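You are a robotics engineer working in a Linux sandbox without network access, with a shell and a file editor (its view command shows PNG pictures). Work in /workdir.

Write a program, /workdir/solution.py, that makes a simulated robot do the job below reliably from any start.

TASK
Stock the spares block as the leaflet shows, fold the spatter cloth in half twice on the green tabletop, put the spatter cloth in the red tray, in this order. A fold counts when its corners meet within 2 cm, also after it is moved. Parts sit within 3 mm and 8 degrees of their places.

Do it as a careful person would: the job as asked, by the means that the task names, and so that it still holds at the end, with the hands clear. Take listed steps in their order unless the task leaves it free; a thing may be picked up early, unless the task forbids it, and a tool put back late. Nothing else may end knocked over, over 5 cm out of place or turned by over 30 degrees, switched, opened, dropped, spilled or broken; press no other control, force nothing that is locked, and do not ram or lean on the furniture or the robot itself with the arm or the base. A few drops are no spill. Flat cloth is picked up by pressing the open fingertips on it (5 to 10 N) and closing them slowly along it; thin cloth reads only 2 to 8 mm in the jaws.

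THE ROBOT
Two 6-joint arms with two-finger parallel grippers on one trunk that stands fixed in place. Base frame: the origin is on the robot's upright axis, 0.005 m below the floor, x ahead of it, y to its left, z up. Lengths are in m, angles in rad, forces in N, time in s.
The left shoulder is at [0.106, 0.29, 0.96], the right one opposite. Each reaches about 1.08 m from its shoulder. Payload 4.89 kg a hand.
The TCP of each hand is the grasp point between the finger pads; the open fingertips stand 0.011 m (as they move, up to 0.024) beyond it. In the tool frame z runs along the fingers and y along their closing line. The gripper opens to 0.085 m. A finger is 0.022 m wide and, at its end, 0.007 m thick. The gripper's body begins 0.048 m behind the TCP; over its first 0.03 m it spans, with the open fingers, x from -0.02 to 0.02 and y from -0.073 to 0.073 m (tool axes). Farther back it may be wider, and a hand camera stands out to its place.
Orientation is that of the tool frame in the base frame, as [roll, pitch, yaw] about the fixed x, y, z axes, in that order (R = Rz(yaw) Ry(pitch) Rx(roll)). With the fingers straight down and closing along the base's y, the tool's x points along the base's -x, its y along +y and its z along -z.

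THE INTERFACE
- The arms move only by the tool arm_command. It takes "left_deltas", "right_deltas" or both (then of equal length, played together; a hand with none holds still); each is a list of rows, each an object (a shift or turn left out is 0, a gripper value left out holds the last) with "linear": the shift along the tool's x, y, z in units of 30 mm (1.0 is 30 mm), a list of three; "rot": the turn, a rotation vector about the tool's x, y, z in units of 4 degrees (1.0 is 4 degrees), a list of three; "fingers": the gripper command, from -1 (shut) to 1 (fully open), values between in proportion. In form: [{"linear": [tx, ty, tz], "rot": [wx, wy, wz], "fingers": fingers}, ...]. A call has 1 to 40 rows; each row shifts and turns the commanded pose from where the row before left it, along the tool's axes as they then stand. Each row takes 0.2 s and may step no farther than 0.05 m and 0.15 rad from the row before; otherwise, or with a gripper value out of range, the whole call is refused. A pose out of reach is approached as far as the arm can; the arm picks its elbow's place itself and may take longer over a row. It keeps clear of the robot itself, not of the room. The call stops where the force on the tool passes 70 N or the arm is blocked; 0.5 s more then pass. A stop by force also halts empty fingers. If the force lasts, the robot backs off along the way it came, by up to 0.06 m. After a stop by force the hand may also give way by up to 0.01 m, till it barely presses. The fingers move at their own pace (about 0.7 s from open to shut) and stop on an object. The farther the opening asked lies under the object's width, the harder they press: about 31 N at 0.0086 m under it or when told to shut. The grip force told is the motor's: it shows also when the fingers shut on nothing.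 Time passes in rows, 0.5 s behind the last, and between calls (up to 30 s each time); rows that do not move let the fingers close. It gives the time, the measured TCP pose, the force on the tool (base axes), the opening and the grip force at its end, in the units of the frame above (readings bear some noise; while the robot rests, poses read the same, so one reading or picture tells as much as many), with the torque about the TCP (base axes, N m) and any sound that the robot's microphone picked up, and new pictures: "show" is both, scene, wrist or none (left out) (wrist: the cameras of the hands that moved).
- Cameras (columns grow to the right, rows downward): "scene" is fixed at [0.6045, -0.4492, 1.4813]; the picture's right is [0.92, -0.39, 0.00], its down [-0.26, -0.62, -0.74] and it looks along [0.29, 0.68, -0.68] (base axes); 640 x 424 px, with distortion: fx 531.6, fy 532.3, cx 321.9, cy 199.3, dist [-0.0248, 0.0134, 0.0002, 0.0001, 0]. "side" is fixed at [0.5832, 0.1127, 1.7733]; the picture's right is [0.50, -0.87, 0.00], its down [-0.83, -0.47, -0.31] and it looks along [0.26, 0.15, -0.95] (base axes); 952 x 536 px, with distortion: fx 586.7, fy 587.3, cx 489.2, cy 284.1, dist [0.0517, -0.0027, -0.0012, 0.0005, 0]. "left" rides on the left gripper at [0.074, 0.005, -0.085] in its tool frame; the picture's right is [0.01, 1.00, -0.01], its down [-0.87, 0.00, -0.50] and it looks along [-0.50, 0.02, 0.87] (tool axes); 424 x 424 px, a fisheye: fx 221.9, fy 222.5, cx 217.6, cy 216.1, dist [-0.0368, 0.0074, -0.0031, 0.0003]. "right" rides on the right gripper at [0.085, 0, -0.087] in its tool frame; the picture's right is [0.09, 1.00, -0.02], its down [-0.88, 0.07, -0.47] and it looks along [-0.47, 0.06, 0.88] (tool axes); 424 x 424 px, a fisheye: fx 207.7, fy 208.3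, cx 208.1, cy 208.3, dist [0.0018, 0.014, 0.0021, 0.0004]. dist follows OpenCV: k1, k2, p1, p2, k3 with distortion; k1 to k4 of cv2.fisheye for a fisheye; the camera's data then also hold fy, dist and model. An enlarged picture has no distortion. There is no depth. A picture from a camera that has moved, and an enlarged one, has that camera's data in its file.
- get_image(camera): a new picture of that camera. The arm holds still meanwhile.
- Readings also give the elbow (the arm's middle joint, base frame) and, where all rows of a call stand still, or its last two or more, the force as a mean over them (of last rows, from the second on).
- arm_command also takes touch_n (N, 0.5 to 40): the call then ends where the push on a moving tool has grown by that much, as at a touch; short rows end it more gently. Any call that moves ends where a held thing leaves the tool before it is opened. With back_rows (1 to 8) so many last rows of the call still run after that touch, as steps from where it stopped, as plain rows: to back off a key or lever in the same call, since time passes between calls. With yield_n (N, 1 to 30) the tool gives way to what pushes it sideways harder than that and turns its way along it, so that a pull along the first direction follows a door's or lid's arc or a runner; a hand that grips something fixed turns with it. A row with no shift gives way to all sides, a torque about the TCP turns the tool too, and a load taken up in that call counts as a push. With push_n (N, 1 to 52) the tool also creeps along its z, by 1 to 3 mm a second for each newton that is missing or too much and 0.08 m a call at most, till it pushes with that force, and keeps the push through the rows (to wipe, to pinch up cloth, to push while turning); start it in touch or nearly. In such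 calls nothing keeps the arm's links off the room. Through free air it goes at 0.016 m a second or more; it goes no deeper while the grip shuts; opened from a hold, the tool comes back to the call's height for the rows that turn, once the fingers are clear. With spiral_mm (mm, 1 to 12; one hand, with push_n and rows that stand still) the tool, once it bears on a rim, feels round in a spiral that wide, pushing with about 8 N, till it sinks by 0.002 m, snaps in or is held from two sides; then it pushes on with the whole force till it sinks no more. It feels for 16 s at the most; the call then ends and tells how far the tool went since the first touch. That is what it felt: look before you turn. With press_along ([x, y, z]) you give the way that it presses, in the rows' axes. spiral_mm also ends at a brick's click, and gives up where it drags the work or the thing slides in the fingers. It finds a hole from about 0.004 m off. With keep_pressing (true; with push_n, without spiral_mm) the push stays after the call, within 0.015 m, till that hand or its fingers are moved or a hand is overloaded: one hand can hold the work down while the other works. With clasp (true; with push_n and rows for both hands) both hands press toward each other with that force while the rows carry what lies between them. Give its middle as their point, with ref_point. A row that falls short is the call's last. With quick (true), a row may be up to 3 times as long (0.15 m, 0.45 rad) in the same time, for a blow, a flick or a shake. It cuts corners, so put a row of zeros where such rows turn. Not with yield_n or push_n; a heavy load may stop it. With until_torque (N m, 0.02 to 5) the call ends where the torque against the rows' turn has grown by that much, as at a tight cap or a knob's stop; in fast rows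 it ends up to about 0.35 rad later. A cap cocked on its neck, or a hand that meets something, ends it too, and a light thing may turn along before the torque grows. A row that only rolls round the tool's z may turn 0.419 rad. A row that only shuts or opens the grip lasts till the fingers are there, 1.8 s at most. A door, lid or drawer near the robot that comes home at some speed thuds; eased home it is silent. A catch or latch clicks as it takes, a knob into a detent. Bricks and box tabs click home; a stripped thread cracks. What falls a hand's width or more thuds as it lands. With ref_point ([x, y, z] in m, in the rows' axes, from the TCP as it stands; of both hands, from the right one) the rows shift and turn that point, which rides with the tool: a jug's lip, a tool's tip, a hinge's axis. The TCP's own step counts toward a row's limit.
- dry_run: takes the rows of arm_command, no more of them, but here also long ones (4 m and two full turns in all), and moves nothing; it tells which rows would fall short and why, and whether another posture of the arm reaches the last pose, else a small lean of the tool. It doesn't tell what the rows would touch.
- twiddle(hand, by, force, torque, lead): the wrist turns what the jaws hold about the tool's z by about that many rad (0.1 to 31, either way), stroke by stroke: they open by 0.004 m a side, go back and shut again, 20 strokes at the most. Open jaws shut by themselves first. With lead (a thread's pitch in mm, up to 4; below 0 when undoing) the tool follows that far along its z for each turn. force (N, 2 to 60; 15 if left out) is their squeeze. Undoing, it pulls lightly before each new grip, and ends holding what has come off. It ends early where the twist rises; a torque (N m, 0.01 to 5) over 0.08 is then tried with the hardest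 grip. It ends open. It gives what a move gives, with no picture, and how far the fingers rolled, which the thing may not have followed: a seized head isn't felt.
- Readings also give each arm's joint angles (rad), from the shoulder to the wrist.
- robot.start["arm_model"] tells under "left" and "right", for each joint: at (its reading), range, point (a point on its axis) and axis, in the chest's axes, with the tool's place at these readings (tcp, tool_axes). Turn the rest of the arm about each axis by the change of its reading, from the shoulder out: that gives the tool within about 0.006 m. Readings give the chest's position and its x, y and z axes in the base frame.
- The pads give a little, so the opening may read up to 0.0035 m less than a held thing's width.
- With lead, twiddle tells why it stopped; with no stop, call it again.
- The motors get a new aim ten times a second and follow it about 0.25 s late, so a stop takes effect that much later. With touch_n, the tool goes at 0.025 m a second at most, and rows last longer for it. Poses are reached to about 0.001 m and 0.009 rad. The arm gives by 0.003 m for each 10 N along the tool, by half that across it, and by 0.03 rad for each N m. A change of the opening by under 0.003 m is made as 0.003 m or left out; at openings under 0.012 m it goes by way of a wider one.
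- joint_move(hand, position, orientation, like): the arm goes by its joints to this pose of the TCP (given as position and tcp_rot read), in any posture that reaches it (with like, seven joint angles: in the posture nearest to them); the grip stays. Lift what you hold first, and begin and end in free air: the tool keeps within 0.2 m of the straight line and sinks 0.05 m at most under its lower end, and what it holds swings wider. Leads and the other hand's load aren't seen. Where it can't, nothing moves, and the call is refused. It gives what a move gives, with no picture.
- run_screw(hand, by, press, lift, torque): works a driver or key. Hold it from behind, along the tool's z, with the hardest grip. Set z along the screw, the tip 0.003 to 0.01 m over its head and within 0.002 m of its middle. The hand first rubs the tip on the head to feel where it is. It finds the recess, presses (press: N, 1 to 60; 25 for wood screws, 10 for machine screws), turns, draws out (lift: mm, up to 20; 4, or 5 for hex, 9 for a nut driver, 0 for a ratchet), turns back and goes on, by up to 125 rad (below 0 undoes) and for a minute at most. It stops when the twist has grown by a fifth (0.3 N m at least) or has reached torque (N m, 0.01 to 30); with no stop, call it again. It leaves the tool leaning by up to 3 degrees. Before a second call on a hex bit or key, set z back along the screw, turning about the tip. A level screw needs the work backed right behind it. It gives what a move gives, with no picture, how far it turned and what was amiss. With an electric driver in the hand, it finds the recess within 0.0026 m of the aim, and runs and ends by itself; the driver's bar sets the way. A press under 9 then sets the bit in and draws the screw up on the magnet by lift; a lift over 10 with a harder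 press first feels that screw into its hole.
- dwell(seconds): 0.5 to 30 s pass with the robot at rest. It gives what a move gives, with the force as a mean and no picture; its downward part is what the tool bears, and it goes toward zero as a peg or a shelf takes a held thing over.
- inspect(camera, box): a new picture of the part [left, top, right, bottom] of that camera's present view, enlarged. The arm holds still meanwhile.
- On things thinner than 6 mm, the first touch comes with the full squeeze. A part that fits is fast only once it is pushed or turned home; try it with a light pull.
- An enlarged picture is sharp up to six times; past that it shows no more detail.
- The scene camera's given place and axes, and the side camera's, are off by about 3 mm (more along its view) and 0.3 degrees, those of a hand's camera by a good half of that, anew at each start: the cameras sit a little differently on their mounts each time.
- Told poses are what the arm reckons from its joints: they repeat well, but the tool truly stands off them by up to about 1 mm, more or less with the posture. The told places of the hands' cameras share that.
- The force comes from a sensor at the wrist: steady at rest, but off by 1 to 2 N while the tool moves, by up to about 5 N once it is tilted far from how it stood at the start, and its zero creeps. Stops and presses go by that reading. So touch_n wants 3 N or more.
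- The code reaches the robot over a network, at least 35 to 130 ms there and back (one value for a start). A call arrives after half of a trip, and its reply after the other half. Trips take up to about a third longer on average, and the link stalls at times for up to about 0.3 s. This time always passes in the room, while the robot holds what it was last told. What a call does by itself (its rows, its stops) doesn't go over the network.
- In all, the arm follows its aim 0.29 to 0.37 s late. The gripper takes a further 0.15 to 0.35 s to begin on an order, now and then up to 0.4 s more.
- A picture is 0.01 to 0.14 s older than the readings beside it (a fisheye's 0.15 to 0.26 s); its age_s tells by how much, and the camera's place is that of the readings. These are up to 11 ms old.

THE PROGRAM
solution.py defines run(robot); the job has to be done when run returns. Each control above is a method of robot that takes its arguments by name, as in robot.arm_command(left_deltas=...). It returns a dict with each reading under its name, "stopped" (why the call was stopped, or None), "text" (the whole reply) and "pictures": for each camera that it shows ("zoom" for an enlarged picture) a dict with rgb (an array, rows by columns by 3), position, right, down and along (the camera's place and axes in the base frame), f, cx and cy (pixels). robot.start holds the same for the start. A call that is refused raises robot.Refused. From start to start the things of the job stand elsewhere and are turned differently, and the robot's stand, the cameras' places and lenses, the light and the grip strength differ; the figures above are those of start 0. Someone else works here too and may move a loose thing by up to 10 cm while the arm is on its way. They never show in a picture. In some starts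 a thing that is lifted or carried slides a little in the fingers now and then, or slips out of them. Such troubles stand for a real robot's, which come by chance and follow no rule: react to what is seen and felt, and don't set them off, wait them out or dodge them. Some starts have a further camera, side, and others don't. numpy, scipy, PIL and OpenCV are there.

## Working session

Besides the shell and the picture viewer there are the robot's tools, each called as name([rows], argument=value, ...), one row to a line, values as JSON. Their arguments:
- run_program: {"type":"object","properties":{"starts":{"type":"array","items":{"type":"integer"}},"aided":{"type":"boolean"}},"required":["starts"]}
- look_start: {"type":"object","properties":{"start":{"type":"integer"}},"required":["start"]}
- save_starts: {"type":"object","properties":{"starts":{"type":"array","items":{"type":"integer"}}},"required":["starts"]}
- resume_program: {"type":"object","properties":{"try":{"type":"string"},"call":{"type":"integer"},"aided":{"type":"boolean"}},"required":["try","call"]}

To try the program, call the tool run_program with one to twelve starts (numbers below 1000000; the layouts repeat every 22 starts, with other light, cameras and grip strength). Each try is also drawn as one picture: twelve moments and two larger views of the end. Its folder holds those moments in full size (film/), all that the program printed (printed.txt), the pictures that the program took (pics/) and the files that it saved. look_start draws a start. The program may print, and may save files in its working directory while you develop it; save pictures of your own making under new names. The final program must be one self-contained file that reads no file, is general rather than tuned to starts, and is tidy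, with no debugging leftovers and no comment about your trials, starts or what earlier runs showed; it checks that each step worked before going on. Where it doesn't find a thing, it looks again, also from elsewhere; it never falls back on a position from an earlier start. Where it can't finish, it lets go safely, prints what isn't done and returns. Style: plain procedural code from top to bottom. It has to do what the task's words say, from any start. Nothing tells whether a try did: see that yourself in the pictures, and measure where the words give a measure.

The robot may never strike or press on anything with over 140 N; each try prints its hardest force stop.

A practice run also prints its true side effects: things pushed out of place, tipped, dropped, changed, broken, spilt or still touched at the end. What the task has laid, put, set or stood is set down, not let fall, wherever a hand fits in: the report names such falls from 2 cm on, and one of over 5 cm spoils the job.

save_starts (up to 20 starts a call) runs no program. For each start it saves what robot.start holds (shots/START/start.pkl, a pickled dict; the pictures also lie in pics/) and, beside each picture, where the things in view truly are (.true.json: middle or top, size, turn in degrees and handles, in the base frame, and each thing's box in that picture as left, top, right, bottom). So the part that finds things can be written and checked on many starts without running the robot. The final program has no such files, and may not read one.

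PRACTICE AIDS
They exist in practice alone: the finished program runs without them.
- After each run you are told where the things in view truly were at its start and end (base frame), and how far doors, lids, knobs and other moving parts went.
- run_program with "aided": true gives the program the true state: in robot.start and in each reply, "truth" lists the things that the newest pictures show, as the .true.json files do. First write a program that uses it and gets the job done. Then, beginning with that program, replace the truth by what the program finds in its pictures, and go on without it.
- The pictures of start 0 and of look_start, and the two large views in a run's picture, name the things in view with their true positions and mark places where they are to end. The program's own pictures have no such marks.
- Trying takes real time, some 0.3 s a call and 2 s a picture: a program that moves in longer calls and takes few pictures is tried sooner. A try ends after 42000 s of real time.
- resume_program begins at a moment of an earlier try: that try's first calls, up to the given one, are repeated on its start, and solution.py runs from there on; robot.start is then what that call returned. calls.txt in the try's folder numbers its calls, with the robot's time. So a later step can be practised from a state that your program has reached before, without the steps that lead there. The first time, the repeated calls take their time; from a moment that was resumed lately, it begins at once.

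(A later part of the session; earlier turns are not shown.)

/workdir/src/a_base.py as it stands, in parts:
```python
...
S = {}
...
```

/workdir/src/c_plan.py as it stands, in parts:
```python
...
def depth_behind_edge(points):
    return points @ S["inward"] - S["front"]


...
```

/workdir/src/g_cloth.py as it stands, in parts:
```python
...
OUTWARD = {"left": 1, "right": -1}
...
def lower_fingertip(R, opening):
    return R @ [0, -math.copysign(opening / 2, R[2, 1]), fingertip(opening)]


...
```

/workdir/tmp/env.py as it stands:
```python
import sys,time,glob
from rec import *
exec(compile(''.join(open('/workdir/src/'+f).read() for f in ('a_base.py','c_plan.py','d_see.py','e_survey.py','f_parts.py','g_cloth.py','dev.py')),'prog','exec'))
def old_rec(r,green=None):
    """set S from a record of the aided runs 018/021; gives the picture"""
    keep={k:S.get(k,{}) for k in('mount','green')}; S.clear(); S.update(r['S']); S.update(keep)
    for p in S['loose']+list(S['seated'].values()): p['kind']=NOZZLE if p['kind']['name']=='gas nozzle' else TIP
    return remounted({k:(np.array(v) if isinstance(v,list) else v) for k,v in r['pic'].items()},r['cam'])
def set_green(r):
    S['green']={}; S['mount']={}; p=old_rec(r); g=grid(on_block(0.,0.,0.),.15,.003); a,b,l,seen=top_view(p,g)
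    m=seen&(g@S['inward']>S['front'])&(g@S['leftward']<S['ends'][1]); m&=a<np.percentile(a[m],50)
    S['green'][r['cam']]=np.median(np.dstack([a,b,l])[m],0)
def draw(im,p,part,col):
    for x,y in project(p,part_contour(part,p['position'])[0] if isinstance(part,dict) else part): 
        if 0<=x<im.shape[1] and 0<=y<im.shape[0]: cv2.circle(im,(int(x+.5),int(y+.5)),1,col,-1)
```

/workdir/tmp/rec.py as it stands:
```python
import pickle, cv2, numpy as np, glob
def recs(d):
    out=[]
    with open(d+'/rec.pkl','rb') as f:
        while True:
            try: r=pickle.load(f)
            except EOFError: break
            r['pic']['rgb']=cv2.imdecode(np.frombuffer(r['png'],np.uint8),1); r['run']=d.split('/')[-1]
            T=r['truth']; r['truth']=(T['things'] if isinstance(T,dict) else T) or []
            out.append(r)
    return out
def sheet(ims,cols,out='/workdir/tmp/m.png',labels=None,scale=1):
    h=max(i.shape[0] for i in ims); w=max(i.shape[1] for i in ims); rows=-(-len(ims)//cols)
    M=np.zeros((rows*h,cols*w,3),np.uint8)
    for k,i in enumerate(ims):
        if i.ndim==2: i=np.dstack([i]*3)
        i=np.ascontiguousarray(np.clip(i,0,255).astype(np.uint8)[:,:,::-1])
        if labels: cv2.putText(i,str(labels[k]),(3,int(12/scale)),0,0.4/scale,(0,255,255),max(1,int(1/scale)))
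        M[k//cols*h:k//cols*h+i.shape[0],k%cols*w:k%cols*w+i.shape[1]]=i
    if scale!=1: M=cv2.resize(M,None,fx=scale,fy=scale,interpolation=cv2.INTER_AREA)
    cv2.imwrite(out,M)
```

run_program(starts=[152,153,154,155,156,157,159,163,164,168], aided=true)

```text
start 152: the program ran to its end; ended at 555 s after 258 calls; force stops 0; side effects: none; picture: runs/061_start152/film.png
truly, at the start (base frame, m): spares block middle [0.898, -0.146, 0.767], turned -116.0 degrees; gas nozzle middle [0.838, -0.044, 0.769], turned -120.0 degrees; contact tip middle [0.76, -0.191, 0.75], turned 43.0 degrees; gas nozzle middle [0.816, -0.138, 0.769], turned -116.0 degrees; contact tip middle [0.744, -0.296, 0.75], turned 49.0 degrees; gas nozzle middle [0.736, -0.144, 0.769], turned 33.0 degrees; contact tip middle [0.82, -0.242, 0.75], turned 49.0 degrees; gas nozzle middle [0.999, -0.095, 0.769], turned 75.0 degrees; contact tip middle [0.743, -0.239, 0.75], turned 36.0 degrees; spatter cloth middle [0.676, -0.446, 0.746], its own corners [[0.66, -0.245, 0.746], [0.473, -0.451, 0.747], [0.701, -0.636, 0.746], [0.863, -0.451, 0.746]], 96% lying open; green tabletop top [0.538, -0.833, 0.745], turned -132.0 degrees; red tray top [1.004, -0.313, 0.749], turned -156.0 degrees; water bottle middle [0.847, 0.201, 0.881], turned 61.0 degrees; blue work t-shirt middle [0.382, -0.733, 0.767], its own corners (two of the hem, then the upper outer ends) [[0.57, -0.636, 0.746], [0.419, -0.688, 0.746], [0.445, -0.835, 0.757], [0.523, -0.69, 0.761]], the middle of its top edge [0.284, -0.862, 0.786], 23% lying open
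truly, at the end (base frame, m): spares block middle [0.898, -0.146, 0.767], turned -116.0 degrees; gas nozzle middle [0.906, -0.173, 0.791], turned -76.0 degrees; contact tip middle [0.889, -0.12, 0.777], turned 60.0 degrees; gas nozzle middle [0.923, -0.137, 0.791], turned -54.0 degrees; contact tip middle [0.854, -0.19, 0.777], turned 105.0 degrees; gas nozzle middle [0.89, -0.207, 0.791], turned 67.0 degrees; contact tip middle [0.906, -0.085, 0.777], turned 45.0 degrees; gas nozzle middle [0.94, -0.103, 0.791], turned 97.0 degrees; contact tip middle [0.872, -0.155, 0.777], turned 120.0 degrees; spatter cloth middle [0.991, -0.301, 0.754], its own corners [[0.909, -0.28, 0.754], [0.912, -0.279, 0.752], [0.911, -0.282, 0.752], [0.916, -0.274, 0.755]], 25% lying open; green tabletop top [0.538, -0.833, 0.745], turned -132.0 degrees; red tray top [1.004, -0.313, 0.749], turned -156.0 degrees

start 153: the program ran to its end; ended at 657 s after 296 calls; force stops 4, the hardest at 116 N; side effects: none; picture: runs/061_start153/film.png
truly, at the start (base frame, m): spares block middle [0.836, -0.181, 0.755], turned -157.0 degrees; gas nozzle middle [0.841, -0.101, 0.757], turned -178.0 degrees; contact tip middle [0.743, -0.232, 0.738], turned 34.0 degrees; gas nozzle middle [0.699, -0.195, 0.757], turned -89.0 degrees; contact tip middle [0.687, -0.25, 0.738], turned 32.0 degrees; gas nozzle middle [0.903, -0.068, 0.757], turned -58.0 degrees; contact tip middle [0.808, -0.277, 0.738], turned 31.0 degrees; gas nozzle middle [0.992, -0.159, 0.757], turned -89.0 degrees; contact tip middle [0.748, -0.311, 0.738], turned 66.0 degrees; spatter cloth middle [0.721, -0.525, 0.733], its own corners [[0.735, -0.324, 0.733], [0.52, -0.501, 0.734], [0.719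, -0.717, 0.733], [0.905, -0.558, 0.733]], 98% lying open; green tabletop top [0.462, -0.828, 0.732], turned -140.0 degrees; red tray top [0.963, -0.398, 0.736], turned -129.0 degrees; blue work t-shirt middle [0.321, -0.707, 0.754], its own corners (two of the hem, then the upper outer ends) [[0.521, -0.637, 0.733], [0.364, -0.668, 0.733], [0.369, -0.817, 0.744], [0.467, -0.684, 0.748]], the middle of its top edge [0.207, -0.822, 0.773], 23% lying open
truly, at the end (base frame, m): spares block middle [0.831, -0.183, 0.755], turned -163.0 degrees; gas nozzle middle [0.818, -0.208, 0.78], turned -104.0 degrees; contact tip middle [0.884, -0.146, 0.765], turned 24.0 degrees; gas nozzle middle [0.895, -0.184, 0.78], turned -80.0 degrees; contact tip middle [0.806, -0.169, 0.765], turned 39.0 degrees; gas nozzle middle [0.779, -0.22, 0.78], turned -61.0 degrees; contact tip middle [0.766, -0.181, 0.765], turned -104.0 degrees; gas nozzle middle [0.856, -0.196, 0.78], turned -126.0 degrees; contact tip middle [0.845, -0.158, 0.765], turned 12.0 degrees; spatter cloth middle [0.951, -0.397, 0.741], its own corners [[0.873, -0.421, 0.742], [0.869, -0.421, 0.741], [0.857, -0.414, 0.739], [0.868, -0.41, 0.741]], 27% lying open; green tabletop top [0.462, -0.828, 0.732], turned -140.0 degrees; red tray top [0.963, -0.398, 0.736], turned -129.0 degrees

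start 154: the program ran to its end; ended at 542 s after 259 calls; force stops 0; side effects: none; picture: runs/061_start154/film.png
truly, at the start (base frame, m): spares block middle [0.783, 0.428, 0.768], turned -89.0 degrees; gas nozzle middle [0.697, 0.427, 0.77], turned 29.0 degrees; contact tip middle [0.712, 0.316, 0.751], turned 72.0 degrees; gas nozzle middle [0.663, 0.437, 0.77], turned 27.0 degrees; contact tip middle [0.703, 0.269, 0.751], turned 111.0 degrees; gas nozzle middle [0.666, 0.379, 0.77], turned 136.0 degrees; contact tip middle [0.897, 0.223, 0.751], turned 66.0 degrees; gas nozzle middle [0.701, 0.361, 0.77], turned 2.0 degrees; contact tip middle [0.778, 0.238, 0.751], turned 54.0 degrees; spatter cloth middle [0.795, 0.078, 0.746], its own corners [[0.662, 0.23, 0.746], [0.636, -0.047, 0.747], [0.929, -0.059, 0.746], [0.948, 0.185, 0.746]], 96% lying open; green tabletop top [0.943, -0.329, 0.745], turned -93.0 degrees; red tray top [0.978, 0.371, 0.749], turned -94.0 degrees; black paint tin middle [0.504, 0.686, 0.805], turned 22.0 degrees; water bottle middle [0.869, 0.695, 0.881], turned -29.0 degrees; flanged bronze bush middle [0.641, 0.8, 0.757], turned 42.0 degrees
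truly, at the end (base frame, m): spares block middle [0.783, 0.427, 0.768], turned -89.0 degrees; gas nozzle middle [0.803, 0.489, 0.794], turned -47.0 degrees; contact tip middle [0.764, 0.365, 0.779], turned 78.0 degrees; gas nozzle middle [0.803, 0.448, 0.794], turned 105.0 degrees; contact tip middle [0.762, 0.448, 0.779], turned 150.0 degrees; gas nozzle middle [0.804, 0.407, 0.794], turned 166.0 degrees; contact tip middle [0.763, 0.406, 0.779], turned 82.0 degrees; gas nozzle middle [0.806, 0.367, 0.794], turned 7.0 degrees; contact tip middle [0.761, 0.489, 0.779], turned 129.0 degrees; spatter cloth middle [0.972, 0.36, 0.754], its own corners [[0.897, 0.321, 0.752], [0.904, 0.315, 0.752], [0.908, 0.303, 0.754], [0.894, 0.303, 0.75]], 27% lying open; green tabletop top [0.943, -0.329, 0.745], turned -93.0 degrees; red tray top [0.978, 0.371, 0.749], turned -94.0 degrees; black paint tin middle [0.504, 0.686, 0.805], turned 22.0 degrees

start 155: the program ran to its end; ended at 566 s after 262 calls; force stops 0; side effects: none; picture: runs/061_start155/film.png
truly, at the start (base frame, m): spares block middle [0.92, 0.102, 0.768], turned 63.0 degrees; gas nozzle middle [0.85, -0.041, 0.771], turned -51.0 degrees; contact tip middle [0.79, -0.091, 0.75], turned 45.0 degrees; gas nozzle middle [0.801, -0.019, 0.771], turned 28.0 degrees; contact tip middle [0.754, -0.118, 0.75], turned 52.0 degrees; gas nozzle middle [0.665, -0.146, 0.771], turned -169.0 degrees; contact tip middle [0.852, -0.124, 0.75], turned 57.0 degrees; gas nozzle middle [0.918, -0.035, 0.771], turned 39.0 degrees; contact tip middle [0.832, -0.169, 0.75], turned 55.0 degrees; spatter cloth middle [0.768, -0.36, 0.746], its own corners [[0.753, -0.158, 0.745], [0.565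, -0.365, 0.746], [0.793, -0.55, 0.745], [0.955, -0.365, 0.745]], 97% lying open; green tabletop top [0.611, -0.715, 0.744], turned -129.0 degrees; red tray top [1.023, -0.207, 0.748], turned -134.0 degrees; blue work t-shirt middle [0.449, -0.623, 0.767], its own corners (two of the hem, then the upper outer ends) [[0.631, -0.516, 0.745], [0.484, -0.577, 0.745], [0.518, -0.722, 0.756], [0.587, -0.572, 0.76]], the middle of its top edge [0.359, -0.759, 0.785], 23% lying open
truly, at the end (base frame, m): spares block middle [0.918, 0.102, 0.768], turned 62.0 degrees; gas nozzle middle [0.929, 0.17, 0.795], turned 22.0 degrees; contact tip middle [0.967, 0.149, 0.779], turned 134.0 degrees; gas nozzle middle [0.889, 0.093, 0.795], turned 103.0 degrees; contact tip middle [0.927, 0.073, 0.779], turned 91.0 degrees; gas nozzle middle [0.869, 0.055, 0.795], turned -95.0 degrees; contact tip middle [0.947, 0.111, 0.779], turned 60.0 degrees; gas nozzle middle [0.91, 0.131, 0.795], turned 128.0 degrees; contact tip middle [0.907, 0.035, 0.779], turned 60.0 degrees; spatter cloth middle [1.015, -0.202, 0.754], its own corners [[0.94, -0.217, 0.756], [0.932, -0.209, 0.754], [0.918, -0.209, 0.753], [0.936, -0.2, 0.754]], 27% lying open; green tabletop top [0.611, -0.715, 0.744], turned -129.0 degrees; red tray top [1.023, -0.207, 0.748], turned -134.0 degrees; blue work t-shirt middle [0.449, -0.623, 0.767], its own corners (two of the hem, then the upper outer ends) [[0.631, -0.516, 0.745], [0.484, -0.577, 0.745], [0.518, -0.722, 0.756], [0.587, -0.572, 0.76]], the middle of its top edge [0.359, -0.759, 0.785], 23% lying open

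start 156: the program ran to its end; ended at 33 s after 23 calls; force stops 0; side effects: none; picture: runs/061_start156/film.png
truly, at the start (base frame, m): spares block middle [0.831, -0.123, 0.756], turned -128.0 degrees; gas nozzle middle [0.589, -0.283, 0.759], turned -60.0 degrees; contact tip middle [0.715, -0.18, 0.739], turned 61.0 degrees; gas nozzle middle [0.776, -0.064, 0.759], turned -110.0 degrees; contact tip middle [0.688, -0.205, 0.739], turned 43.0 degrees; gas nozzle middle [0.828, -0.01, 0.759], turned 2.0 degrees; contact tip middle [0.762, -0.225, 0.739], turned 40.0 degrees; gas nozzle middle [0.734, -0.132, 0.759], turned 159.0 degrees; contact tip middle [0.752, -0.295, 0.739], turned 43.0 degrees; spatter cloth middle [0.696, -0.425, 0.735], its own corners [[0.673, -0.226, 0.734], [0.494, -0.437, 0.736], [0.729, -0.614, 0.734], [0.883, -0.421, 0.734]], 97% lying open; green tabletop top [0.562, -0.831, 0.734], turned -128.0 degrees; red tray top [0.971, -0.263, 0.738], turned -135.0 degrees; short steel tube middle [0.713, 0.196, 0.794], turned -109.0 degrees; blue work t-shirt middle [0.399, -0.742, 0.756], its own corners (two of the hem, then the upper outer ends) [[0.579, -0.632, 0.735], [0.433, -0.695, 0.735], [0.469, -0.839, 0.746], [0.536, -0.689, 0.75]], the middle of its top edge [0.311, -0.879, 0.774], 23% lying open; water bottle middle [0.911, 0.138, 0.869], turned 82.0 degrees
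truly, at the end (base frame, m): spares block middle [0.831, -0.123, 0.756], turned -128.0 degrees; gas nozzle middle [0.589, -0.283, 0.759], turned -60.0 degrees; contact tip middle [0.715, -0.18, 0.739], turned 61.0 degrees; gas nozzle middle [0.776, -0.064, 0.759], turned -110.0 degrees; contact tip middle [0.688, -0.205, 0.739], turned 43.0 degrees; gas nozzle middle [0.828, -0.01, 0.759], turned 2.0 degrees; contact tip middle [0.762, -0.225, 0.739], turned 40.0 degrees; gas nozzle middle [0.734, -0.132, 0.759], turned 159.0 degrees; contact tip middle [0.752, -0.295, 0.739], turned 43.0 degrees; spatter cloth middle [0.696, -0.425, 0.735], its own corners [[0.673, -0.226, 0.734], [0.494, -0.437, 0.736], [0.729, -0.614, 0.734], [0.883, -0.421, 0.734]], 97% lying open; green tabletop top [0.562, -0.831, 0.734], turned -128.0 degrees; red tray top [0.971, -0.263, 0.738], turned -135.0 degrees; round frame foot middle [0.667, 0.486, 0.753], turned 18.0 degrees
Stopped: the tabletop could not be felt. Not done: stock the spares block; fold the spatter cloth twice and put it in the red tray.

start 157: the program ran to its end; ended at 578 s after 263 calls; force stops 0; side effects: none; picture: runs/061_start157/film.png
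truly, at the start (base frame, m): spares block middle [0.808, 0.37, 0.766], turned -88.0 degrees; gas nozzle middle [0.734, 0.411, 0.769], turned -30.0 degrees; contact tip middle [0.747, 0.266, 0.75], turned 69.0 degrees; gas nozzle middle [0.728, 0.49, 0.769], turned -54.0 degrees; contact tip middle [0.697, 0.226, 0.75], turned 79.0 degrees; gas nozzle middle [0.744, 0.35, 0.769], turned -34.0 degrees; contact tip middle [0.792, 0.183, 0.75], turned 87.0 degrees; gas nozzle middle [0.682, 0.306, 0.769], turned -128.0 degrees; contact tip middle [0.913, 0.191, 0.75], turned 83.0 degrees; spatter cloth middle [0.88, 0.034, 0.745], its own corners [[0.741, 0.181, 0.745], [0.726, -0.097, 0.746], [1.019, -0.097, 0.745], [1.028, 0.147, 0.745]], 97% lying open; green tabletop top [0.934, -0.369, 0.744], turned -96.0 degrees; red tray top [0.994, 0.322, 0.748], turned -112.0 degrees; water bottle middle [0.57, 0.681, 0.88], turned 150.0 degrees; blue work t-shirt middle [0.749, -0.38, 0.766], its own corners (two of the hem, then the upper outer ends) [[0.843, -0.191, 0.745], [0.752, -0.323, 0.745], [0.86, -0.426, 0.756], [0.837, -0.263, 0.76]], the middle of its top edge [0.747, -0.543, 0.785], 23% lying open; flanged bronze bush middle [0.649, 0.812, 0.757], turned 3.0 degrees
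truly, at the end (base frame, m): spares block middle [0.806, 0.37, 0.766], turned -89.0 degrees; gas nozzle middle [0.826, 0.35, 0.791], turned 44.0 degrees; contact tip middle [0.787, 0.31, 0.777], turned 149.0 degrees; gas nozzle middle [0.825, 0.391, 0.791], turned -24.0 degrees; contact tip middle [0.785, 0.429, 0.777], turned 149.0 degrees; gas nozzle middle [0.827, 0.311, 0.791], turned -33.0 degrees; contact tip middle [0.786, 0.389, 0.777], turned 150.0 degrees; gas nozzle middle [0.825, 0.43, 0.791], turned -39.0 degrees; contact tip middle [0.786, 0.349, 0.777], turned 92.0 degrees; spatter cloth middle [0.979, 0.317, 0.751], its own corners [[0.898, 0.297, 0.75], [0.899, 0.287, 0.75], [0.9, 0.28, 0.753], [0.893, 0.288, 0.749]], 27% lying open; green tabletop top [0.934, -0.369, 0.744], turned -96.0 degrees; red tray top [0.994, 0.322, 0.748], turned -112.0 degrees; water bottle middle [0.57, 0.681, 0.88], turned 150.0 degrees

start 159: the program ran to its end; ended at 552 s after 256 calls; force stops 0; side effects: none; picture: runs/061_start159/film.png
truly, at the start (base frame, m): spares block middle [0.815, -0.185, 0.763], turned -122.0 degrees; gas nozzle middle [0.789, -0.11, 0.765], turned 91.0 degrees; contact tip middle [0.711, -0.198, 0.746], turned 51.0 degrees; gas nozzle middle [0.618, -0.265, 0.765], turned -103.0 degrees; contact tip middle [0.67, -0.249, 0.746], turned 45.0 degrees; gas nozzle middle [0.732, -0.149, 0.765], turned 32.0 degrees; contact tip middle [0.738, -0.267, 0.746], turned 60.0 degrees; gas nozzle middle [0.584, -0.312, 0.765], turned -107.0 degrees; contact tip middle [0.737, -0.34, 0.746], turned 65.0 degrees; spatter cloth middle [0.688, -0.517, 0.742], its own corners [[0.649, -0.318, 0.741], [0.488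, -0.546, 0.742], [0.736, -0.702, 0.741], [0.875, -0.5, 0.741]], 97% lying open; green tabletop top [0.519, -0.874, 0.74], turned -131.0 degrees; red tray top [0.951, -0.359, 0.744], turned -126.0 degrees; degreaser spray bottle middle [0.82, 0.174, 0.853], turned 65.0 degrees; blue work t-shirt middle [0.36, -0.778, 0.763], its own corners (two of the hem, then the upper outer ends) [[0.545, -0.676, 0.742], [0.396, -0.732, 0.741], [0.426, -0.878, 0.753], [0.5, -0.731, 0.756]], the middle of its top edge [0.266, -0.911, 0.781], 23% lying open
truly, at the end (base frame, m): spares block middle [0.815, -0.185, 0.763], turned -122.0 degrees; gas nozzle middle [0.864, -0.144, 0.788], turned 142.0 degrees; contact tip middle [0.787, -0.191, 0.773], turned 47.0 degrees; gas nozzle middle [0.821, -0.213, 0.788], turned -67.0 degrees; contact tip middle [0.765, -0.226, 0.773], turned 91.0 degrees; gas nozzle middle [0.842, -0.179, 0.788], turned 68.0 degrees; contact tip middle [0.83, -0.122, 0.773], turned 30.0 degrees; gas nozzle middle [0.799, -0.247, 0.788], turned -67.0 degrees; contact tip middle [0.808, -0.157, 0.773], turned 61.0 degrees; spatter cloth middle [0.938, -0.363, 0.75], its own corners [[0.859, -0.387, 0.75], [0.856, -0.39, 0.749], [0.846, -0.388, 0.748], [0.848, -0.366, 0.749]], 27% lying open; green tabletop top [0.519, -0.874, 0.74], turned -131.0 degrees; red tray top [0.951, -0.359, 0.744], turned -126.0 degrees; round frame foot middle [0.701, 0.438, 0.761], turned 10.0 degrees

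start 163: the program ran to its end; ended at 587 s after 277 calls; force stops 0; side effects: none; picture: runs/061_start163/film.png
truly, at the start (base frame, m): spares block middle [0.899, -0.182, 0.76], turned -134.0 degrees; gas nozzle middle [0.821, -0.11, 0.762], turned 23.0 degrees; contact tip middle [0.731, -0.196, 0.742], turned 43.0 degrees; gas nozzle middle [0.85, -0.063, 0.762], turned -108.0 degrees; contact tip middle [0.717, -0.257, 0.742], turned 46.0 degrees; gas nozzle middle [0.677, -0.228, 0.762], turned -113.0 degrees; contact tip middle [0.806, -0.259, 0.742], turned 46.0 degrees; gas nozzle middle [0.779, -0.188, 0.762], turned -153.0 degrees; contact tip middle [0.77, -0.327, 0.742], turned 48.0 degrees; spatter cloth middle [0.677, -0.47, 0.737], its own corners [[0.688, -0.268, 0.737], [0.475, -0.448, 0.738], [0.677, -0.661, 0.737], [0.861, -0.5, 0.737]], 97% lying open; green tabletop top [0.492, -0.818, 0.736], turned -137.0 degrees; red tray top [0.955, -0.365, 0.74], turned -136.0 degrees; blue work t-shirt middle [0.346, -0.704, 0.758], its own corners (two of the hem, then the upper outer ends) [[0.541, -0.624, 0.737], [0.386, -0.663, 0.737], [0.399, -0.811, 0.748], [0.49, -0.674, 0.752]], the middle of its top edge [0.236, -0.824, 0.777], 23% lying open
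truly, at the end (base frame, m): spares block middle [0.901, -0.181, 0.76], turned -134.0 degrees; gas nozzle middle [0.931, -0.181, 0.787], turned -7.0 degrees; contact tip middle [0.871, -0.182, 0.771], turned 46.0 degrees; gas nozzle middle [0.902, -0.211, 0.787], turned -105.0 degrees; contact tip middle [0.84, -0.212, 0.771], turned 45.0 degrees; gas nozzle middle [0.871, -0.242, 0.787], turned -98.0 degrees; contact tip middle [0.93, -0.121, 0.771], turned 45.0 degrees; gas nozzle middle [0.96, -0.15, 0.787], turned -143.0 degrees; contact tip middle [0.9, -0.151, 0.771], turned 47.0 degrees; spatter cloth middle [0.941, -0.365, 0.746], its own corners [[0.856, -0.372, 0.745], [0.856, -0.382, 0.745], [0.85, -0.378, 0.744], [0.852, -0.357, 0.745]], 27% lying open; green tabletop top [0.492, -0.818, 0.736], turned -137.0 degrees; red tray top [0.955, -0.365, 0.74], turned -136.0 degrees

start 164: the program ran to its end; ended at 535 s after 261 calls; force stops 0; side effects: none; picture: runs/061_start164/film.png
truly, at the start (base frame, m): spares block middle [0.885, -0.13, 0.767], turned -139.0 degrees; gas nozzle middle [0.881, 0.008, 0.77], turned 124.0 degrees; contact tip middle [0.753, -0.137, 0.748], turned 15.0 degrees; gas nozzle middle [0.565, -0.315, 0.77], turned 177.0 degrees; contact tip middle [0.716, -0.224, 0.748], turned 39.0 degrees; gas nozzle middle [0.823, -0.041, 0.77], turned -112.0 degrees; contact tip middle [0.78, -0.208, 0.748], turned 41.0 degrees; gas nozzle middle [0.917, -0.012, 0.77], turned -35.0 degrees; contact tip middle [0.801, -0.307, 0.748], turned 32.0 degrees; spatter cloth middle [0.709, -0.42, 0.743], its own corners [[0.697, -0.218, 0.743], [0.506, -0.422, 0.744], [0.731, -0.61, 0.743], [0.895, -0.429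, 0.743]], 96% lying open; green tabletop top [0.524, -0.8, 0.742], turned -134.0 degrees; red tray top [0.998, -0.279, 0.746], turned -147.0 degrees; blue work t-shirt middle [0.372, -0.693, 0.764], its own corners (two of the hem, then the upper outer ends) [[0.563, -0.604, 0.743], [0.41, -0.65, 0.743], [0.43, -0.798, 0.754], [0.514, -0.656, 0.758]], the middle of its top edge [0.269, -0.819, 0.783], 23% lying open; short steel tube middle [0.86, 0.217, 0.802], turned -86.0 degrees
truly, at the end (base frame, m): spares block middle [0.885, -0.13, 0.767], turned -139.0 degrees; gas nozzle middle [0.883, -0.163, 0.795], turned 142.0 degrees; contact tip middle [0.853, -0.128, 0.779], turned 31.0 degrees; gas nozzle middle [0.848, -0.192, 0.795], turned -154.0 degrees; contact tip middle [0.819, -0.157, 0.779], turned 30.0 degrees; gas nozzle middle [0.917, -0.132, 0.795], turned -95.0 degrees; contact tip middle [0.921, -0.07, 0.779], turned 44.0 degrees; gas nozzle middle [0.95, -0.104, 0.795], turned -11.0 degrees; contact tip middle [0.887, -0.099, 0.779], turned 31.0 degrees; spatter cloth middle [0.984, -0.273, 0.753], its own corners [[0.903, -0.269, 0.753], [0.898, -0.273, 0.752], [0.893, -0.266, 0.751], [0.901, -0.25, 0.753]], 26% lying open; green tabletop top [0.524, -0.8, 0.742], turned -134.0 degrees; red tray top [0.998, -0.279, 0.746], turned -147.0 degrees

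start 168: the program ran to its end; ended at 591 s after 289 calls; force stops 0; side effects: none; picture: runs/061_start168/film.png
truly, at the start (base frame, m): spares block middle [0.893, -0.156, 0.762], turned -139.0 degrees; gas nozzle middle [0.739, -0.136, 0.764], turned -36.0 degrees; contact tip middle [0.726, -0.172, 0.744], turned 64.0 degrees; gas nozzle middle [0.777, -0.189, 0.764], turned 74.0 degrees; contact tip middle [0.719, -0.219, 0.744], turned 38.0 degrees; gas nozzle middle [0.835, -0.089, 0.764], turned -65.0 degrees; contact tip middle [0.83, -0.257, 0.744], turned 44.0 degrees; gas nozzle middle [0.781, -0.094, 0.764], turned -75.0 degrees; contact tip middle [0.818, -0.347, 0.744], turned 37.0 degrees; spatter cloth middle [0.717, -0.443, 0.74], its own corners [[0.705, -0.242, 0.739], [0.515, -0.444, 0.74], [0.74, -0.633, 0.739], [0.904, -0.449, 0.739]], 94% lying open; green tabletop top [0.538, -0.827, 0.738], turned -132.0 degrees; red tray top [1.006, -0.31, 0.742], turned -130.0 degrees; blue work t-shirt middle [0.382, -0.726, 0.761], its own corners (two of the hem, then the upper outer ends) [[0.57, -0.63, 0.739], [0.419, -0.682, 0.739], [0.445, -0.829, 0.75], [0.523, -0.684, 0.754]], the middle of its top edge [0.284, -0.856, 0.779], 23% lying open
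truly, at the end (base frame, m): spares block middle [0.893, -0.156, 0.762], turned -139.0 degrees; gas nozzle middle [0.891, -0.186, 0.788], turned -49.0 degrees; contact tip middle [0.832, -0.182, 0.773], turned 30.0 degrees; gas nozzle middle [0.955, -0.13, 0.788], turned 59.0 degrees; contact tip middle [0.864, -0.154, 0.773], turned 31.0 degrees; gas nozzle middle [0.924, -0.159, 0.788], turned -48.0 degrees; contact tip middle [0.928, -0.099, 0.773], turned 45.0 degrees; gas nozzle middle [0.859, -0.213, 0.788], turned -61.0 degrees; contact tip middle [0.896, -0.126, 0.773], turned 27.0 degrees; spatter cloth middle [0.993, -0.304, 0.747], its own corners [[0.908, -0.326, 0.748], [0.906, -0.324, 0.746], [0.912, -0.33, 0.746], [0.914, -0.318, 0.749]], 26% lying open; green tabletop top [0.538, -0.827, 0.738], turned -132.0 degrees; red tray top [1.006, -0.31, 0.742], turned -130.0 degrees
```

```bash
cd /workdir; cd tmp; python r14.py ../runs/061_*[!6] ; SK=2 python r4.py ../runs/061_start15[459] ../runs/061_start16[34]
```

```text
061_start152 r F1 -6,2 -7,-6 | 8/8 | F2 5,3 max 9 | 12 | 10 open 0.25 
      13 18 update_block ({},(0.0060,0.0060,0.0200,0.0400),0.5000) -> False
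061_start153 r F1 12,2 14,-9 | 10/17 | F2 -1,3 max 15 | 15 | 18 open 0.27 
      STOP 89 ['insert', 'g', 'seat_part', 'g'] stopped in row 2 (right hand): the force on the tool passed its limi
      STOP 90 ['set_fingers', 'seat_part', 'g', 'stock_block'] stopped in row 1 (right hand): the force on the tool 
      92 169 seat_part (right,cL[632, -293, 738]s0.58,0) -> False
      123 248 update_block ({},(0.0012,0.0012,0.0150,0),0.3000,[0.8872, -0.1407, 0.7548]) -> False
      123 248 seat_part (right,cL[633, -294, 738]s0.61,0) -> False
      STOP 168 ['insert', 'g', 'seat_part', 'g'] stopped in row 2 (right hand): the force on the tool passed its lim
      STOP 190 ['insert', 'g', 'seat_part', 'g'] stopped in row 2 (right hand): the force on the tool passed its lim
061_start154 l F1 11,9 6,-3 | 14/6 | F2 -9,8 max 24 | 27 | 21 open 0.27 
061_start155 r F1 9,8 6,-3 | 12/6 | F2 -7,7 max 17 | 20 | 24 open 0.27 
061_start157 l F1 4,6 7,-6 | 9/9 | F2 -3,11 max 18 | 20 | 17 open 0.27 
061_start159 r F1 12,10 7,-2 | 14/8 | F2 -10,-7 max 25 | 26 | 25 open 0.27 
061_start163 r F1 7,8 7,-6 | 10/9 | F2 -9,-12 max 25 | 27 | 25 open 0.27 
061_start164 r F1 9,8 8,-9 | 13/12 | F2 -9,-6 max 23 | 25 | 23 open 0.26 
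061_start168 r F1 0,7 -6,-2 | 7/7 | F2 0,-1 max 11 | 14 | 13 open 0.26 
      103 189 take (right,cL[813, -78, 744]s0.70,[0.4232, 0.906, 0.0],-1.3300) -> None
      103 189 seat_part (right,cL[813, -78, 744]s0.70,1) -> False
      186 356 look_at_part (right,gL[1057, -201, 747]s0.54) -> False
      186 356 seat_part (right,gL[1057, -201, 747]s0.54,0) -> False
```

View /workdir/tmp/m.png

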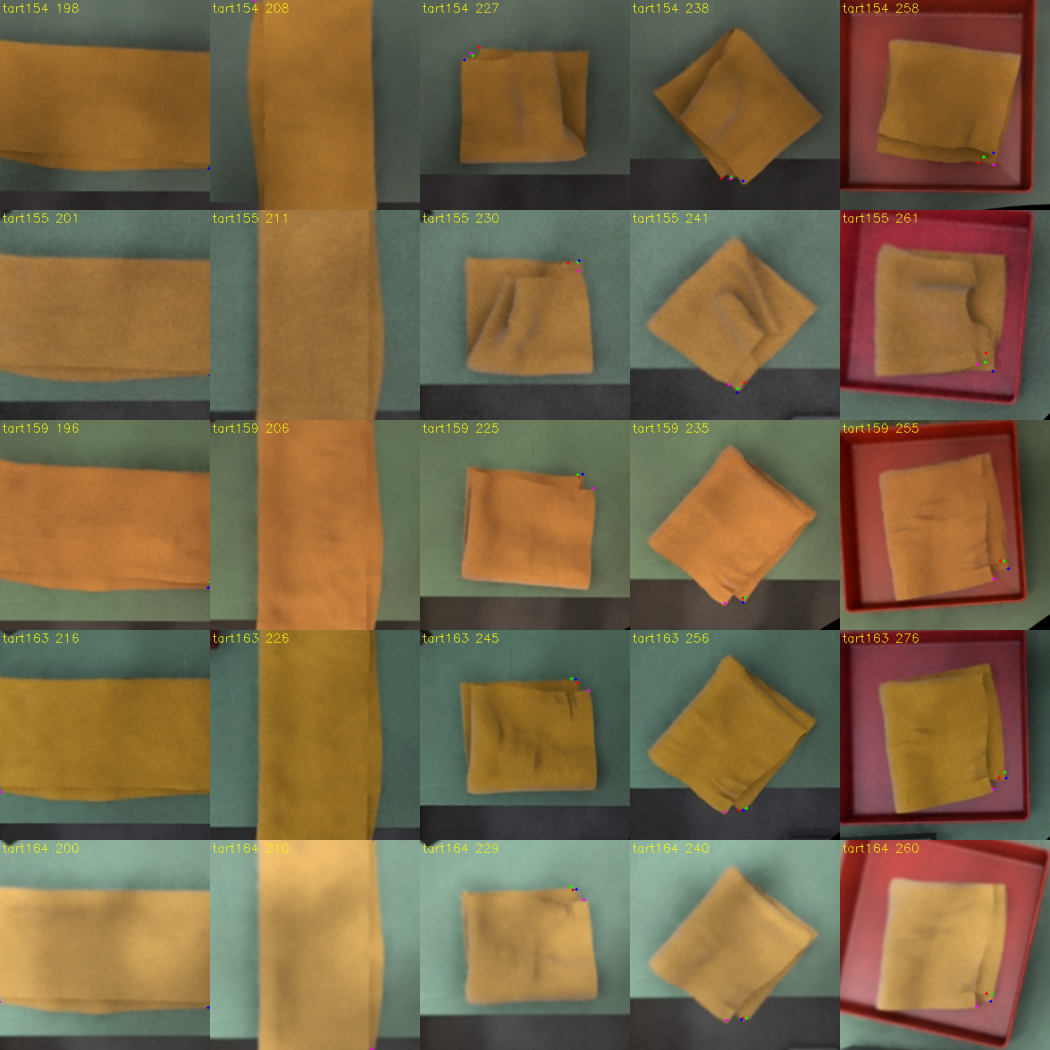

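```bash
cd /workdir; grep -v "survey\|update_block" runs/061_start163/log.txt | cut -c1-210; cat tmp/r12.py; cat tmp/r13.py | head -30
```

```text
180 357 see_cloth (right) -> [219, 181]@-2.3 306x280 f0.96 TRUE [[77,327,1],[66,48,2],[359,54,1],[364,298,1]] top 26 open 0.97 GAP 289 294 max 393
188 383 see_cloth (right) -> [218, 178]@-2.5 306x280 f0.96 TRUE [[77,325,1],[65,46,2],[358,50,1],[365,295,1]] top 26 open 0.97 GAP 289 294 max 393
199 409 see_cloth (right) -> [131, 187]@0.8 308x283 f0.95 TRUE [[-19,324,-1],[-18,46,-1],[274,62,1],[267,313,1]] top 23 open 0.98 GAP 286 293 max 393
204 clamp [-21, 186] -> ('(0.1099,-0.1500)', '0.0160') TRUE [[-17,325,14],[-19,47,10],[268,59,1],[265,312,1]] top 21 open 0.97 GAP 282 288 max 390 w 2.2 2.2 g 34 34
  SHORT 205 5 (0,0.3068,0)
  peek 206 TRUE [[28,323,325],[34,49,322],[13,63,32],[14,313,37]] top 325 open 0.09 GAP 289 291 max 392 w 1.4 2.2 g 34 33
  peek 208 TRUE [[116,326,117],[112,44,114],[37,55,6],[41,318,1]] top 117 open 0.53 GAP 138 132 max 305 w 1.4 2.2 g 34 34
  seen_corner left [37, 317] TRUE [[116,326,117],[112,44,114],[37,55,6],[41,318,1]] top 117 open 0.53
  seen_corner right [35, 59] TRUE [[116,326,117],[112,44,114],[37,55,6],[41,318,1]] top 117 open 0.53
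  peek 212 TRUE [[60,329,25],[54,49,21],[35,57,6],[40,318,1]] top 25 open 0.51 GAP 34 25 max 280 w 1.4 2.2 g 34 34
216 453 see_cloth (right) -> [105, 186]@-0.4 156x289 f0.95 TRUE [[47,326,6],[44,49,6],[38,55,4],[40,318,1]] top 16 open 0.51 GAP 12 9 max 278
226 475 see_cloth (right) -> [117, 216]@-1.2 288x158 f0.95 TRUE [[-24,158,5],[253,156,6],[248,148,4],[-17,152,1]] top 16 open 0.5 GAP 10 9 max 277
231 clamp [-26, 226] -> ('(0.0477,-0.3500)', '0.0196') TRUE [[-24,162,20],[244,157,6],[242,150,4],[-17,154,17]] top 20 open 0.49 GAP 10 8 max 269 w 3.6 2.9 g 13 34
  peek 233 TRUE [[-23,161,131],[151,161,6],[150,155,4],[-23,153,126]] top 131 open 0.36 GAP 10 7 max 215 w 2.9 2.5 g 12 34
  seen_corner right [154, 153] TRUE [[-23,161,131],[151,161,6],[150,155,4],[-23,153,126]] top 131 open 0.36
  peek 236 TRUE [[44,161,124],[151,161,6],[150,155,4],[44,153,119]] top 124 open 0.3 GAP 9 7 max 160 w 2.9 2.5 g 12 34
  seen_corner right [154, 153] TRUE [[45,160,123],[154,162,6],[152,156,4],[44,152,118]] top 123 open 0.29
  peek 241 TRUE [[142,155,29],[158,162,6],[157,157,4],[139,147,25]] top 29 open 0.26 GAP 9 5 max 31 w 14.0 2.5 g 0 34
245 517 see_cloth (right) -> [87, 214]@2.4 140x165 f0.97 TRUE [[153,154,4],[158,162,4],[157,157,3],[143,141,5]] top 24 open 0.27 GAP 16 5 max 25
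256 543 see_cloth (right) -> [62, 214]@-38.2 168x143 f0.96 TRUE [[-27,204,3],[-24,195,4],[-28,199,1],[-29,221,4]] top 23 open 0.28 GAP 17 7 max 27
261 clamp [-31, 210] -> ('(0,0.0000)', '0.0279') TRUE [[-28,204,23],[-25,194,17],[-28,199,18],[-34,220,23]] top 23 open 0.28 GAP 17 5 max 27 w 14.0 6.5 g 0 8
  peek 263 TRUE [[67,206,298],[66,196,294],[64,200,297],[65,222,303]] top 303 open 0.11 GAP 17 5 max 28 w 14.0 5.0 g 0 5
  peek 265 TRUE [[146,408,298],[154,401,294],[149,402,297],[132,418,303]] top 303 open 0.11 GAP 18 5 max 29 w 14.0 5.0 g 0 5
  SHORT 267 5 (0.1767,0.1887,0.2000)
  peek 268 TRUE [[378,496,217],[385,490,213],[381,490,215],[364,506,221]] top 221 open 0.13 GAP 18 4 max 28 w 14.0 5.0 g 0 4
  peek 270 TRUE [[346,462,159],[353,455,155],[350,456,158],[333,473,164]] top 164 open 0.14 GAP 18 5 max 28 w 14.0 5.0 g 0 5
  SHORT 271 3 (0.0299,0.0080,0.4500)
  peek 272 TRUE [[277,389,43],[283,381,39],[280,381,41],[262,396,47]] top 47 open 0.25 GAP 17 4 max 27 w 14.0 5.8 g 0 6
276 584 see_cloth (right) -> [316, 447]@11.1 165x151 f0.93 TRUE [[267,378,9],[274,371,9],[267,369,8],[253,385,9]] top 28 open 0.27 GAP 16 7 max 25
# r12.py tag dirs: fingertip places and true corners at each picture of a stage
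exec(open('/workdir/tmp/env.py').read())
for d in sys.argv[2:]:
    print('==',d); on=False
    for r in recs(d):
        if sys.argv[1] in r["tags"] and ("peek" in r["tags"] or "shape_as_expected" in r["tags"]) or (on and "see_cloth" in r["tags"] and sys.argv[1] not in r["tags"]):
            on=sys.argv[1] in r["tags"]
            S["green"]=r["S"]["green"]; S["mount"]=r["S"]["mount"]; p=old_rec(r); o=''
            for h in HANDS if "peek" in r["tags"] else ():
                q,R=S["pose"][h]; t=q+lower_fingertip(R,S["width"][h])
                o+=f"{h[0]}{rel(t)+[round((t[2]-S['top'])*1000)]} t{math.atan2(R[:,2]@S['inward'],-R[2,2]):.2f} w{S['width'][h]*1000:.0f} "
            t=[t for t in r["truth"] if t["name"]=="spatter cloth"]
            if t: o+=' C'+str([rel(np.array(c))+[round((c[2]-S['top'])*1000)] for c in t[0]["own_corners"]])+' O'+str([rel(np.array(c)) for c in t[0]["corners"]])
            print(r['n'],o.replace(', ',','))
exec(open('/workdir/tmp/env.py').read())
f=lambda v:[round(v@S["inward"]*1000),round(v@S["leftward"]*1000)]
for d in sys.argv[1:]:
    o='';cl=1
    for r in recs(d):
        tg=r["tags"]; t=[t for t in r["truth"] if t["name"]=="spatter cloth"]
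        if not any(k in tg for k in("fold_first","fold_second","carry_to_tray")): continue
        S["green"]=r["S"]["green"]; S["mount"]=r["S"]["mount"]; p=old_rec(r)
        if "peek" in tg and "carry_to_tray" not in tg:
            cl=min([cl]+[clearance(S["pose"][h],0.022,obstacles(on_block(0.,0.,0.))) for h in HANDS])
        if not t: continue
        C=np.array(t[0]["own_corners"])
        if "shape_as_expected" in tg and "fold_first" in tg:
            pts=cloth_points(p,at_height(S["cloth"].mean(0),S["top"]),0.3,0.001); pts=pts-edge_error(p,hull(pts))*S["inward"]
            o+=' flat '+r['cam'][0]+str([f(cloth_corner(pts,a*S["inward"],b*S["leftward"])-c) for c,(a,b) in zip(C,((-1,1),(-1,-1),(1,-1),(1,1)))])
        if "seen_edge" in tg:
            h=r["cam"]; way=1 if "fold_first" in tg else -1
            low=C[C[:,2]<S["top"]+0.03]
            if not len(low): continue
            if way==1: c=low[np.argmax(low@S["leftward"]*OUTWARD[h])]
            elif h==nearest_hand(S["tray"].mean(0)): c=low.mean(0)
            else: continue
            pts=cloth_points(p,c,0.09,0.001)
            if pts is not None: o+=(' s1' if way==1 else ' s2')+h[0]+str(f(cloth_corner(pts,OUTWARD[h]*S["leftward"],-way*S["inward"])-c))
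    print(d[-12:],'clear %.0f'%(cl*1000),o.replace(', ',','))
```

```bash
cd /workdir/tmp; cat > s1.py <<'EOF'
# fold 1 error budget per hand (depth, outward): bite error, seen error, bottom movement, release
exec(open('/workdir/tmp/env.py').read())
import re,ast
rows=[]
for d in sys.argv[1:]:
    L=open(d+'/log.txt').read().splitlines()
    cl=[l for l in L if ' clamp ' in l and 'None' not in l]
    if not cl: continue
    bite=float(re.search(r"'(0\.\d+)'\)",cl[0]).group(1))*1000
    seen={l.split()[1]:ast.literal_eval(re.search(r"(\[.*?\])",l).group(1)) for l in [l for l in L if 'seen_corner' in l][:2]}
    R=[r for r in recs(d)]
    P_=[r for r in R if "fold_first" in r["tags"] and "peek" in r["tags"]]
    E=next(r for r in R if r["n"]>P_[-1]["n"] and "see_cloth" in r["tags"])
    B=next(r for r in R if "fold_first" in r["tags"] and "see_cloth" in r["tags"])
    def C(r):
        S.update(P_[-1]["S"]); c=np.array([t for t in r["truth"] if t["name"]=="spatter cloth"][0]["own_corners"]); return np.c_[depth_behind_edge(c),c@S["leftward"],c[:,2]-S["top"]]*1000
    o=d[-3:]+f' bite {bite:.0f}'
    for h,top,bot in(("left",0,3),("right",1,2)):
        a,b,e=C(P_[-2]),C(P_[-1]),C(E); q,Rr=S["pose"][h]; t=q+lower_fingertip(Rr,0); tt=np.array([depth_behind_edge(t),t@S["leftward"],t[2]-S["top"]])*1000
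        z=np.array([Rr[:,2]@S["inward"],Rr[:,2]@S["leftward"],Rr[2,2]]); sg=np.array([1,OUTWARD[h]])
        f=lambda v:"%3d,%3d"%tuple(np.round(v[:2]*sg))
        o+=f" |{h[0]} over {-C(B)[top][0]:.0f} tb {-(b[top]-tt)@z:3.0f} c-tip {f(b[top]-tt)} seen {f(np.array(seen[h])-a[bot][:2])} bot {f(b[bot]-a[bot])} {f(e[bot]-b[bot])} end-tip {f(e[top]-tt)} E {f(e[top]-e[bot])}"
    print(o)
EOF
python s1.py ../runs/061_*
```

```text
152 bite 13 |l over 17 tb  17 c-tip -12, 29 seen  -4, -2 bot   7,  5   0,  0 end-tip -23, 30 E  -6,  2 |r over 20 tb  23 c-tip -14, 31 seen  -2, -2 bot   3,  2  -1, -1 end-tip -30, 31 E  -7,  6
153 bite 14 |l over 14 tb  15 c-tip  -4, 27 seen  -1, -4 bot   0,  0   0,  0 end-tip -15, 28 E  12,  2 |r over 20 tb  12 c-tip -12, 29 seen  -3, -3 bot  -3,  0   0,  0 end-tip -16, 30 E  14,  9
154 bite 18 |l over 20 tb  19 c-tip -10, 31 seen  -4,  0 bot  -2,  0   1,  0 end-tip -19, 33 E  11,  9 |r over 19 tb  19 c-tip -11, 27 seen  -3, -5 bot  -1, -1   0,  1 end-tip -25, 26 E   6,  3
155 bite 17 |l over 18 tb  18 c-tip -10, 31 seen  -6, -2 bot  -1, -1   0,  0 end-tip -17, 32 E   9,  8 |r over 21 tb  20 c-tip -13, 28 seen  -3, -3 bot  -1, -1   0,  1 end-tip -24, 29 E   6,  3Traceback (most recent call last):
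  File "/workdir/tmp/s1.py", line 6, in <module>
    L=open(d+'/log.txt').read().splitlines()
      ~~~~^^^^^^^^^^^^^^
FileNotFoundError: [Errno 2] No such file or directory: '../runs/061_start156/log.txt'
```

```bash
cd /workdir/tmp; touch ../runs/061_start156/log.txt; python s1.py ../runs/061_start15[79] ../runs/061_start16* ; grep -h "seen_\| clamp " ../runs/053_start133/log.txt | cut -c1-150
```

```text
157 bite 14 |l over 19 tb  20 c-tip -10, 30 seen  -3,  0 bot   0,  1   0,  0 end-tip -21, 29 E   4,  6 |r over 18 tb  17 c-tip -11, 29 seen  -1, -3 bot   0,  0   0,  0 end-tip -21, 29 E   7,  6
159 bite 12 |l over 18 tb  25 c-tip   0, 31 seen  -3, -3 bot  -3, -1   1, -1 end-tip -13, 34 E  12, 10 |r over 18 tb   1 c-tip -13, 25 seen  -2, -1 bot  -1,  0   1,  1 end-tip -20, 25 E   7,  2
163 bite 16 |l over 19 tb  20 c-tip  -7, 30 seen  -4, -1 bot  -1,  0   0,  0 end-tip -20, 27 E   7,  8 |r over 18 tb  10 c-tip -10, 28 seen  -2, -4 bot  -1, -1   2,  2 end-tip -20, 28 E   7,  6
164 bite 19 |l over 20 tb  19 c-tip -11, 30 seen  -1, -2 bot  -1, -1   1,  1 end-tip -23, 30 E   9,  8 |r over 23 tb  22 c-tip -13, 28 seen  -4, -3 bot  -1,  0   0,  0 end-tip -24, 28 E   8,  9
168 bite 16 |l over 17 tb  15 c-tip  -8, 29 seen  -6,  0 bot   1, -2   0,  0 end-tip -25, 28 E   0,  7 |r over 19 tb  21 c-tip  -6, 30 seen  -3, -2 bot  -9, -1   0,  1 end-tip -43, 30 E  -6,  2
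187 clamp [-20, 212] -> ('(0.1082,0.0000)', '0.0174') TRUE [[-17,350,14],[-22,75,15],[264,81,1],[265,336,1]] top 17 open 0.97 GAP 283 287 max 390 w 2.
  seen_edge [30, 212] [40, 215] -1.3 0.2764 TRUE [[115,352,118],[114,73,120],[40,81,6],[47,347,1]] top 120 open 0.48
214 clamp [-21, 218] -> ('(0.0490,-0.3500)', '0.0138') TRUE [[-23,148,21],[243,138,5],[246,143,4],[-18,153,15]] top 21 open 0.5 GAP 9 6 max 270 w 2.5 
  seen_edge [147, 207] [151, 225] -0.7 0.1461 TRUE [[-14,147,138],[146,153,5],[150,159,5],[-17,151,133]] top 138 open 0.33
243 clamp [-31, 229] -> ('(0,0.0000)', '0.0283') TRUE [[-29,221,24],[-32,226,25],[-30,220,22],[-26,225,22]] top 25 open 0.26 GAP 5 7 max 7 w 22.1 4.5 
```

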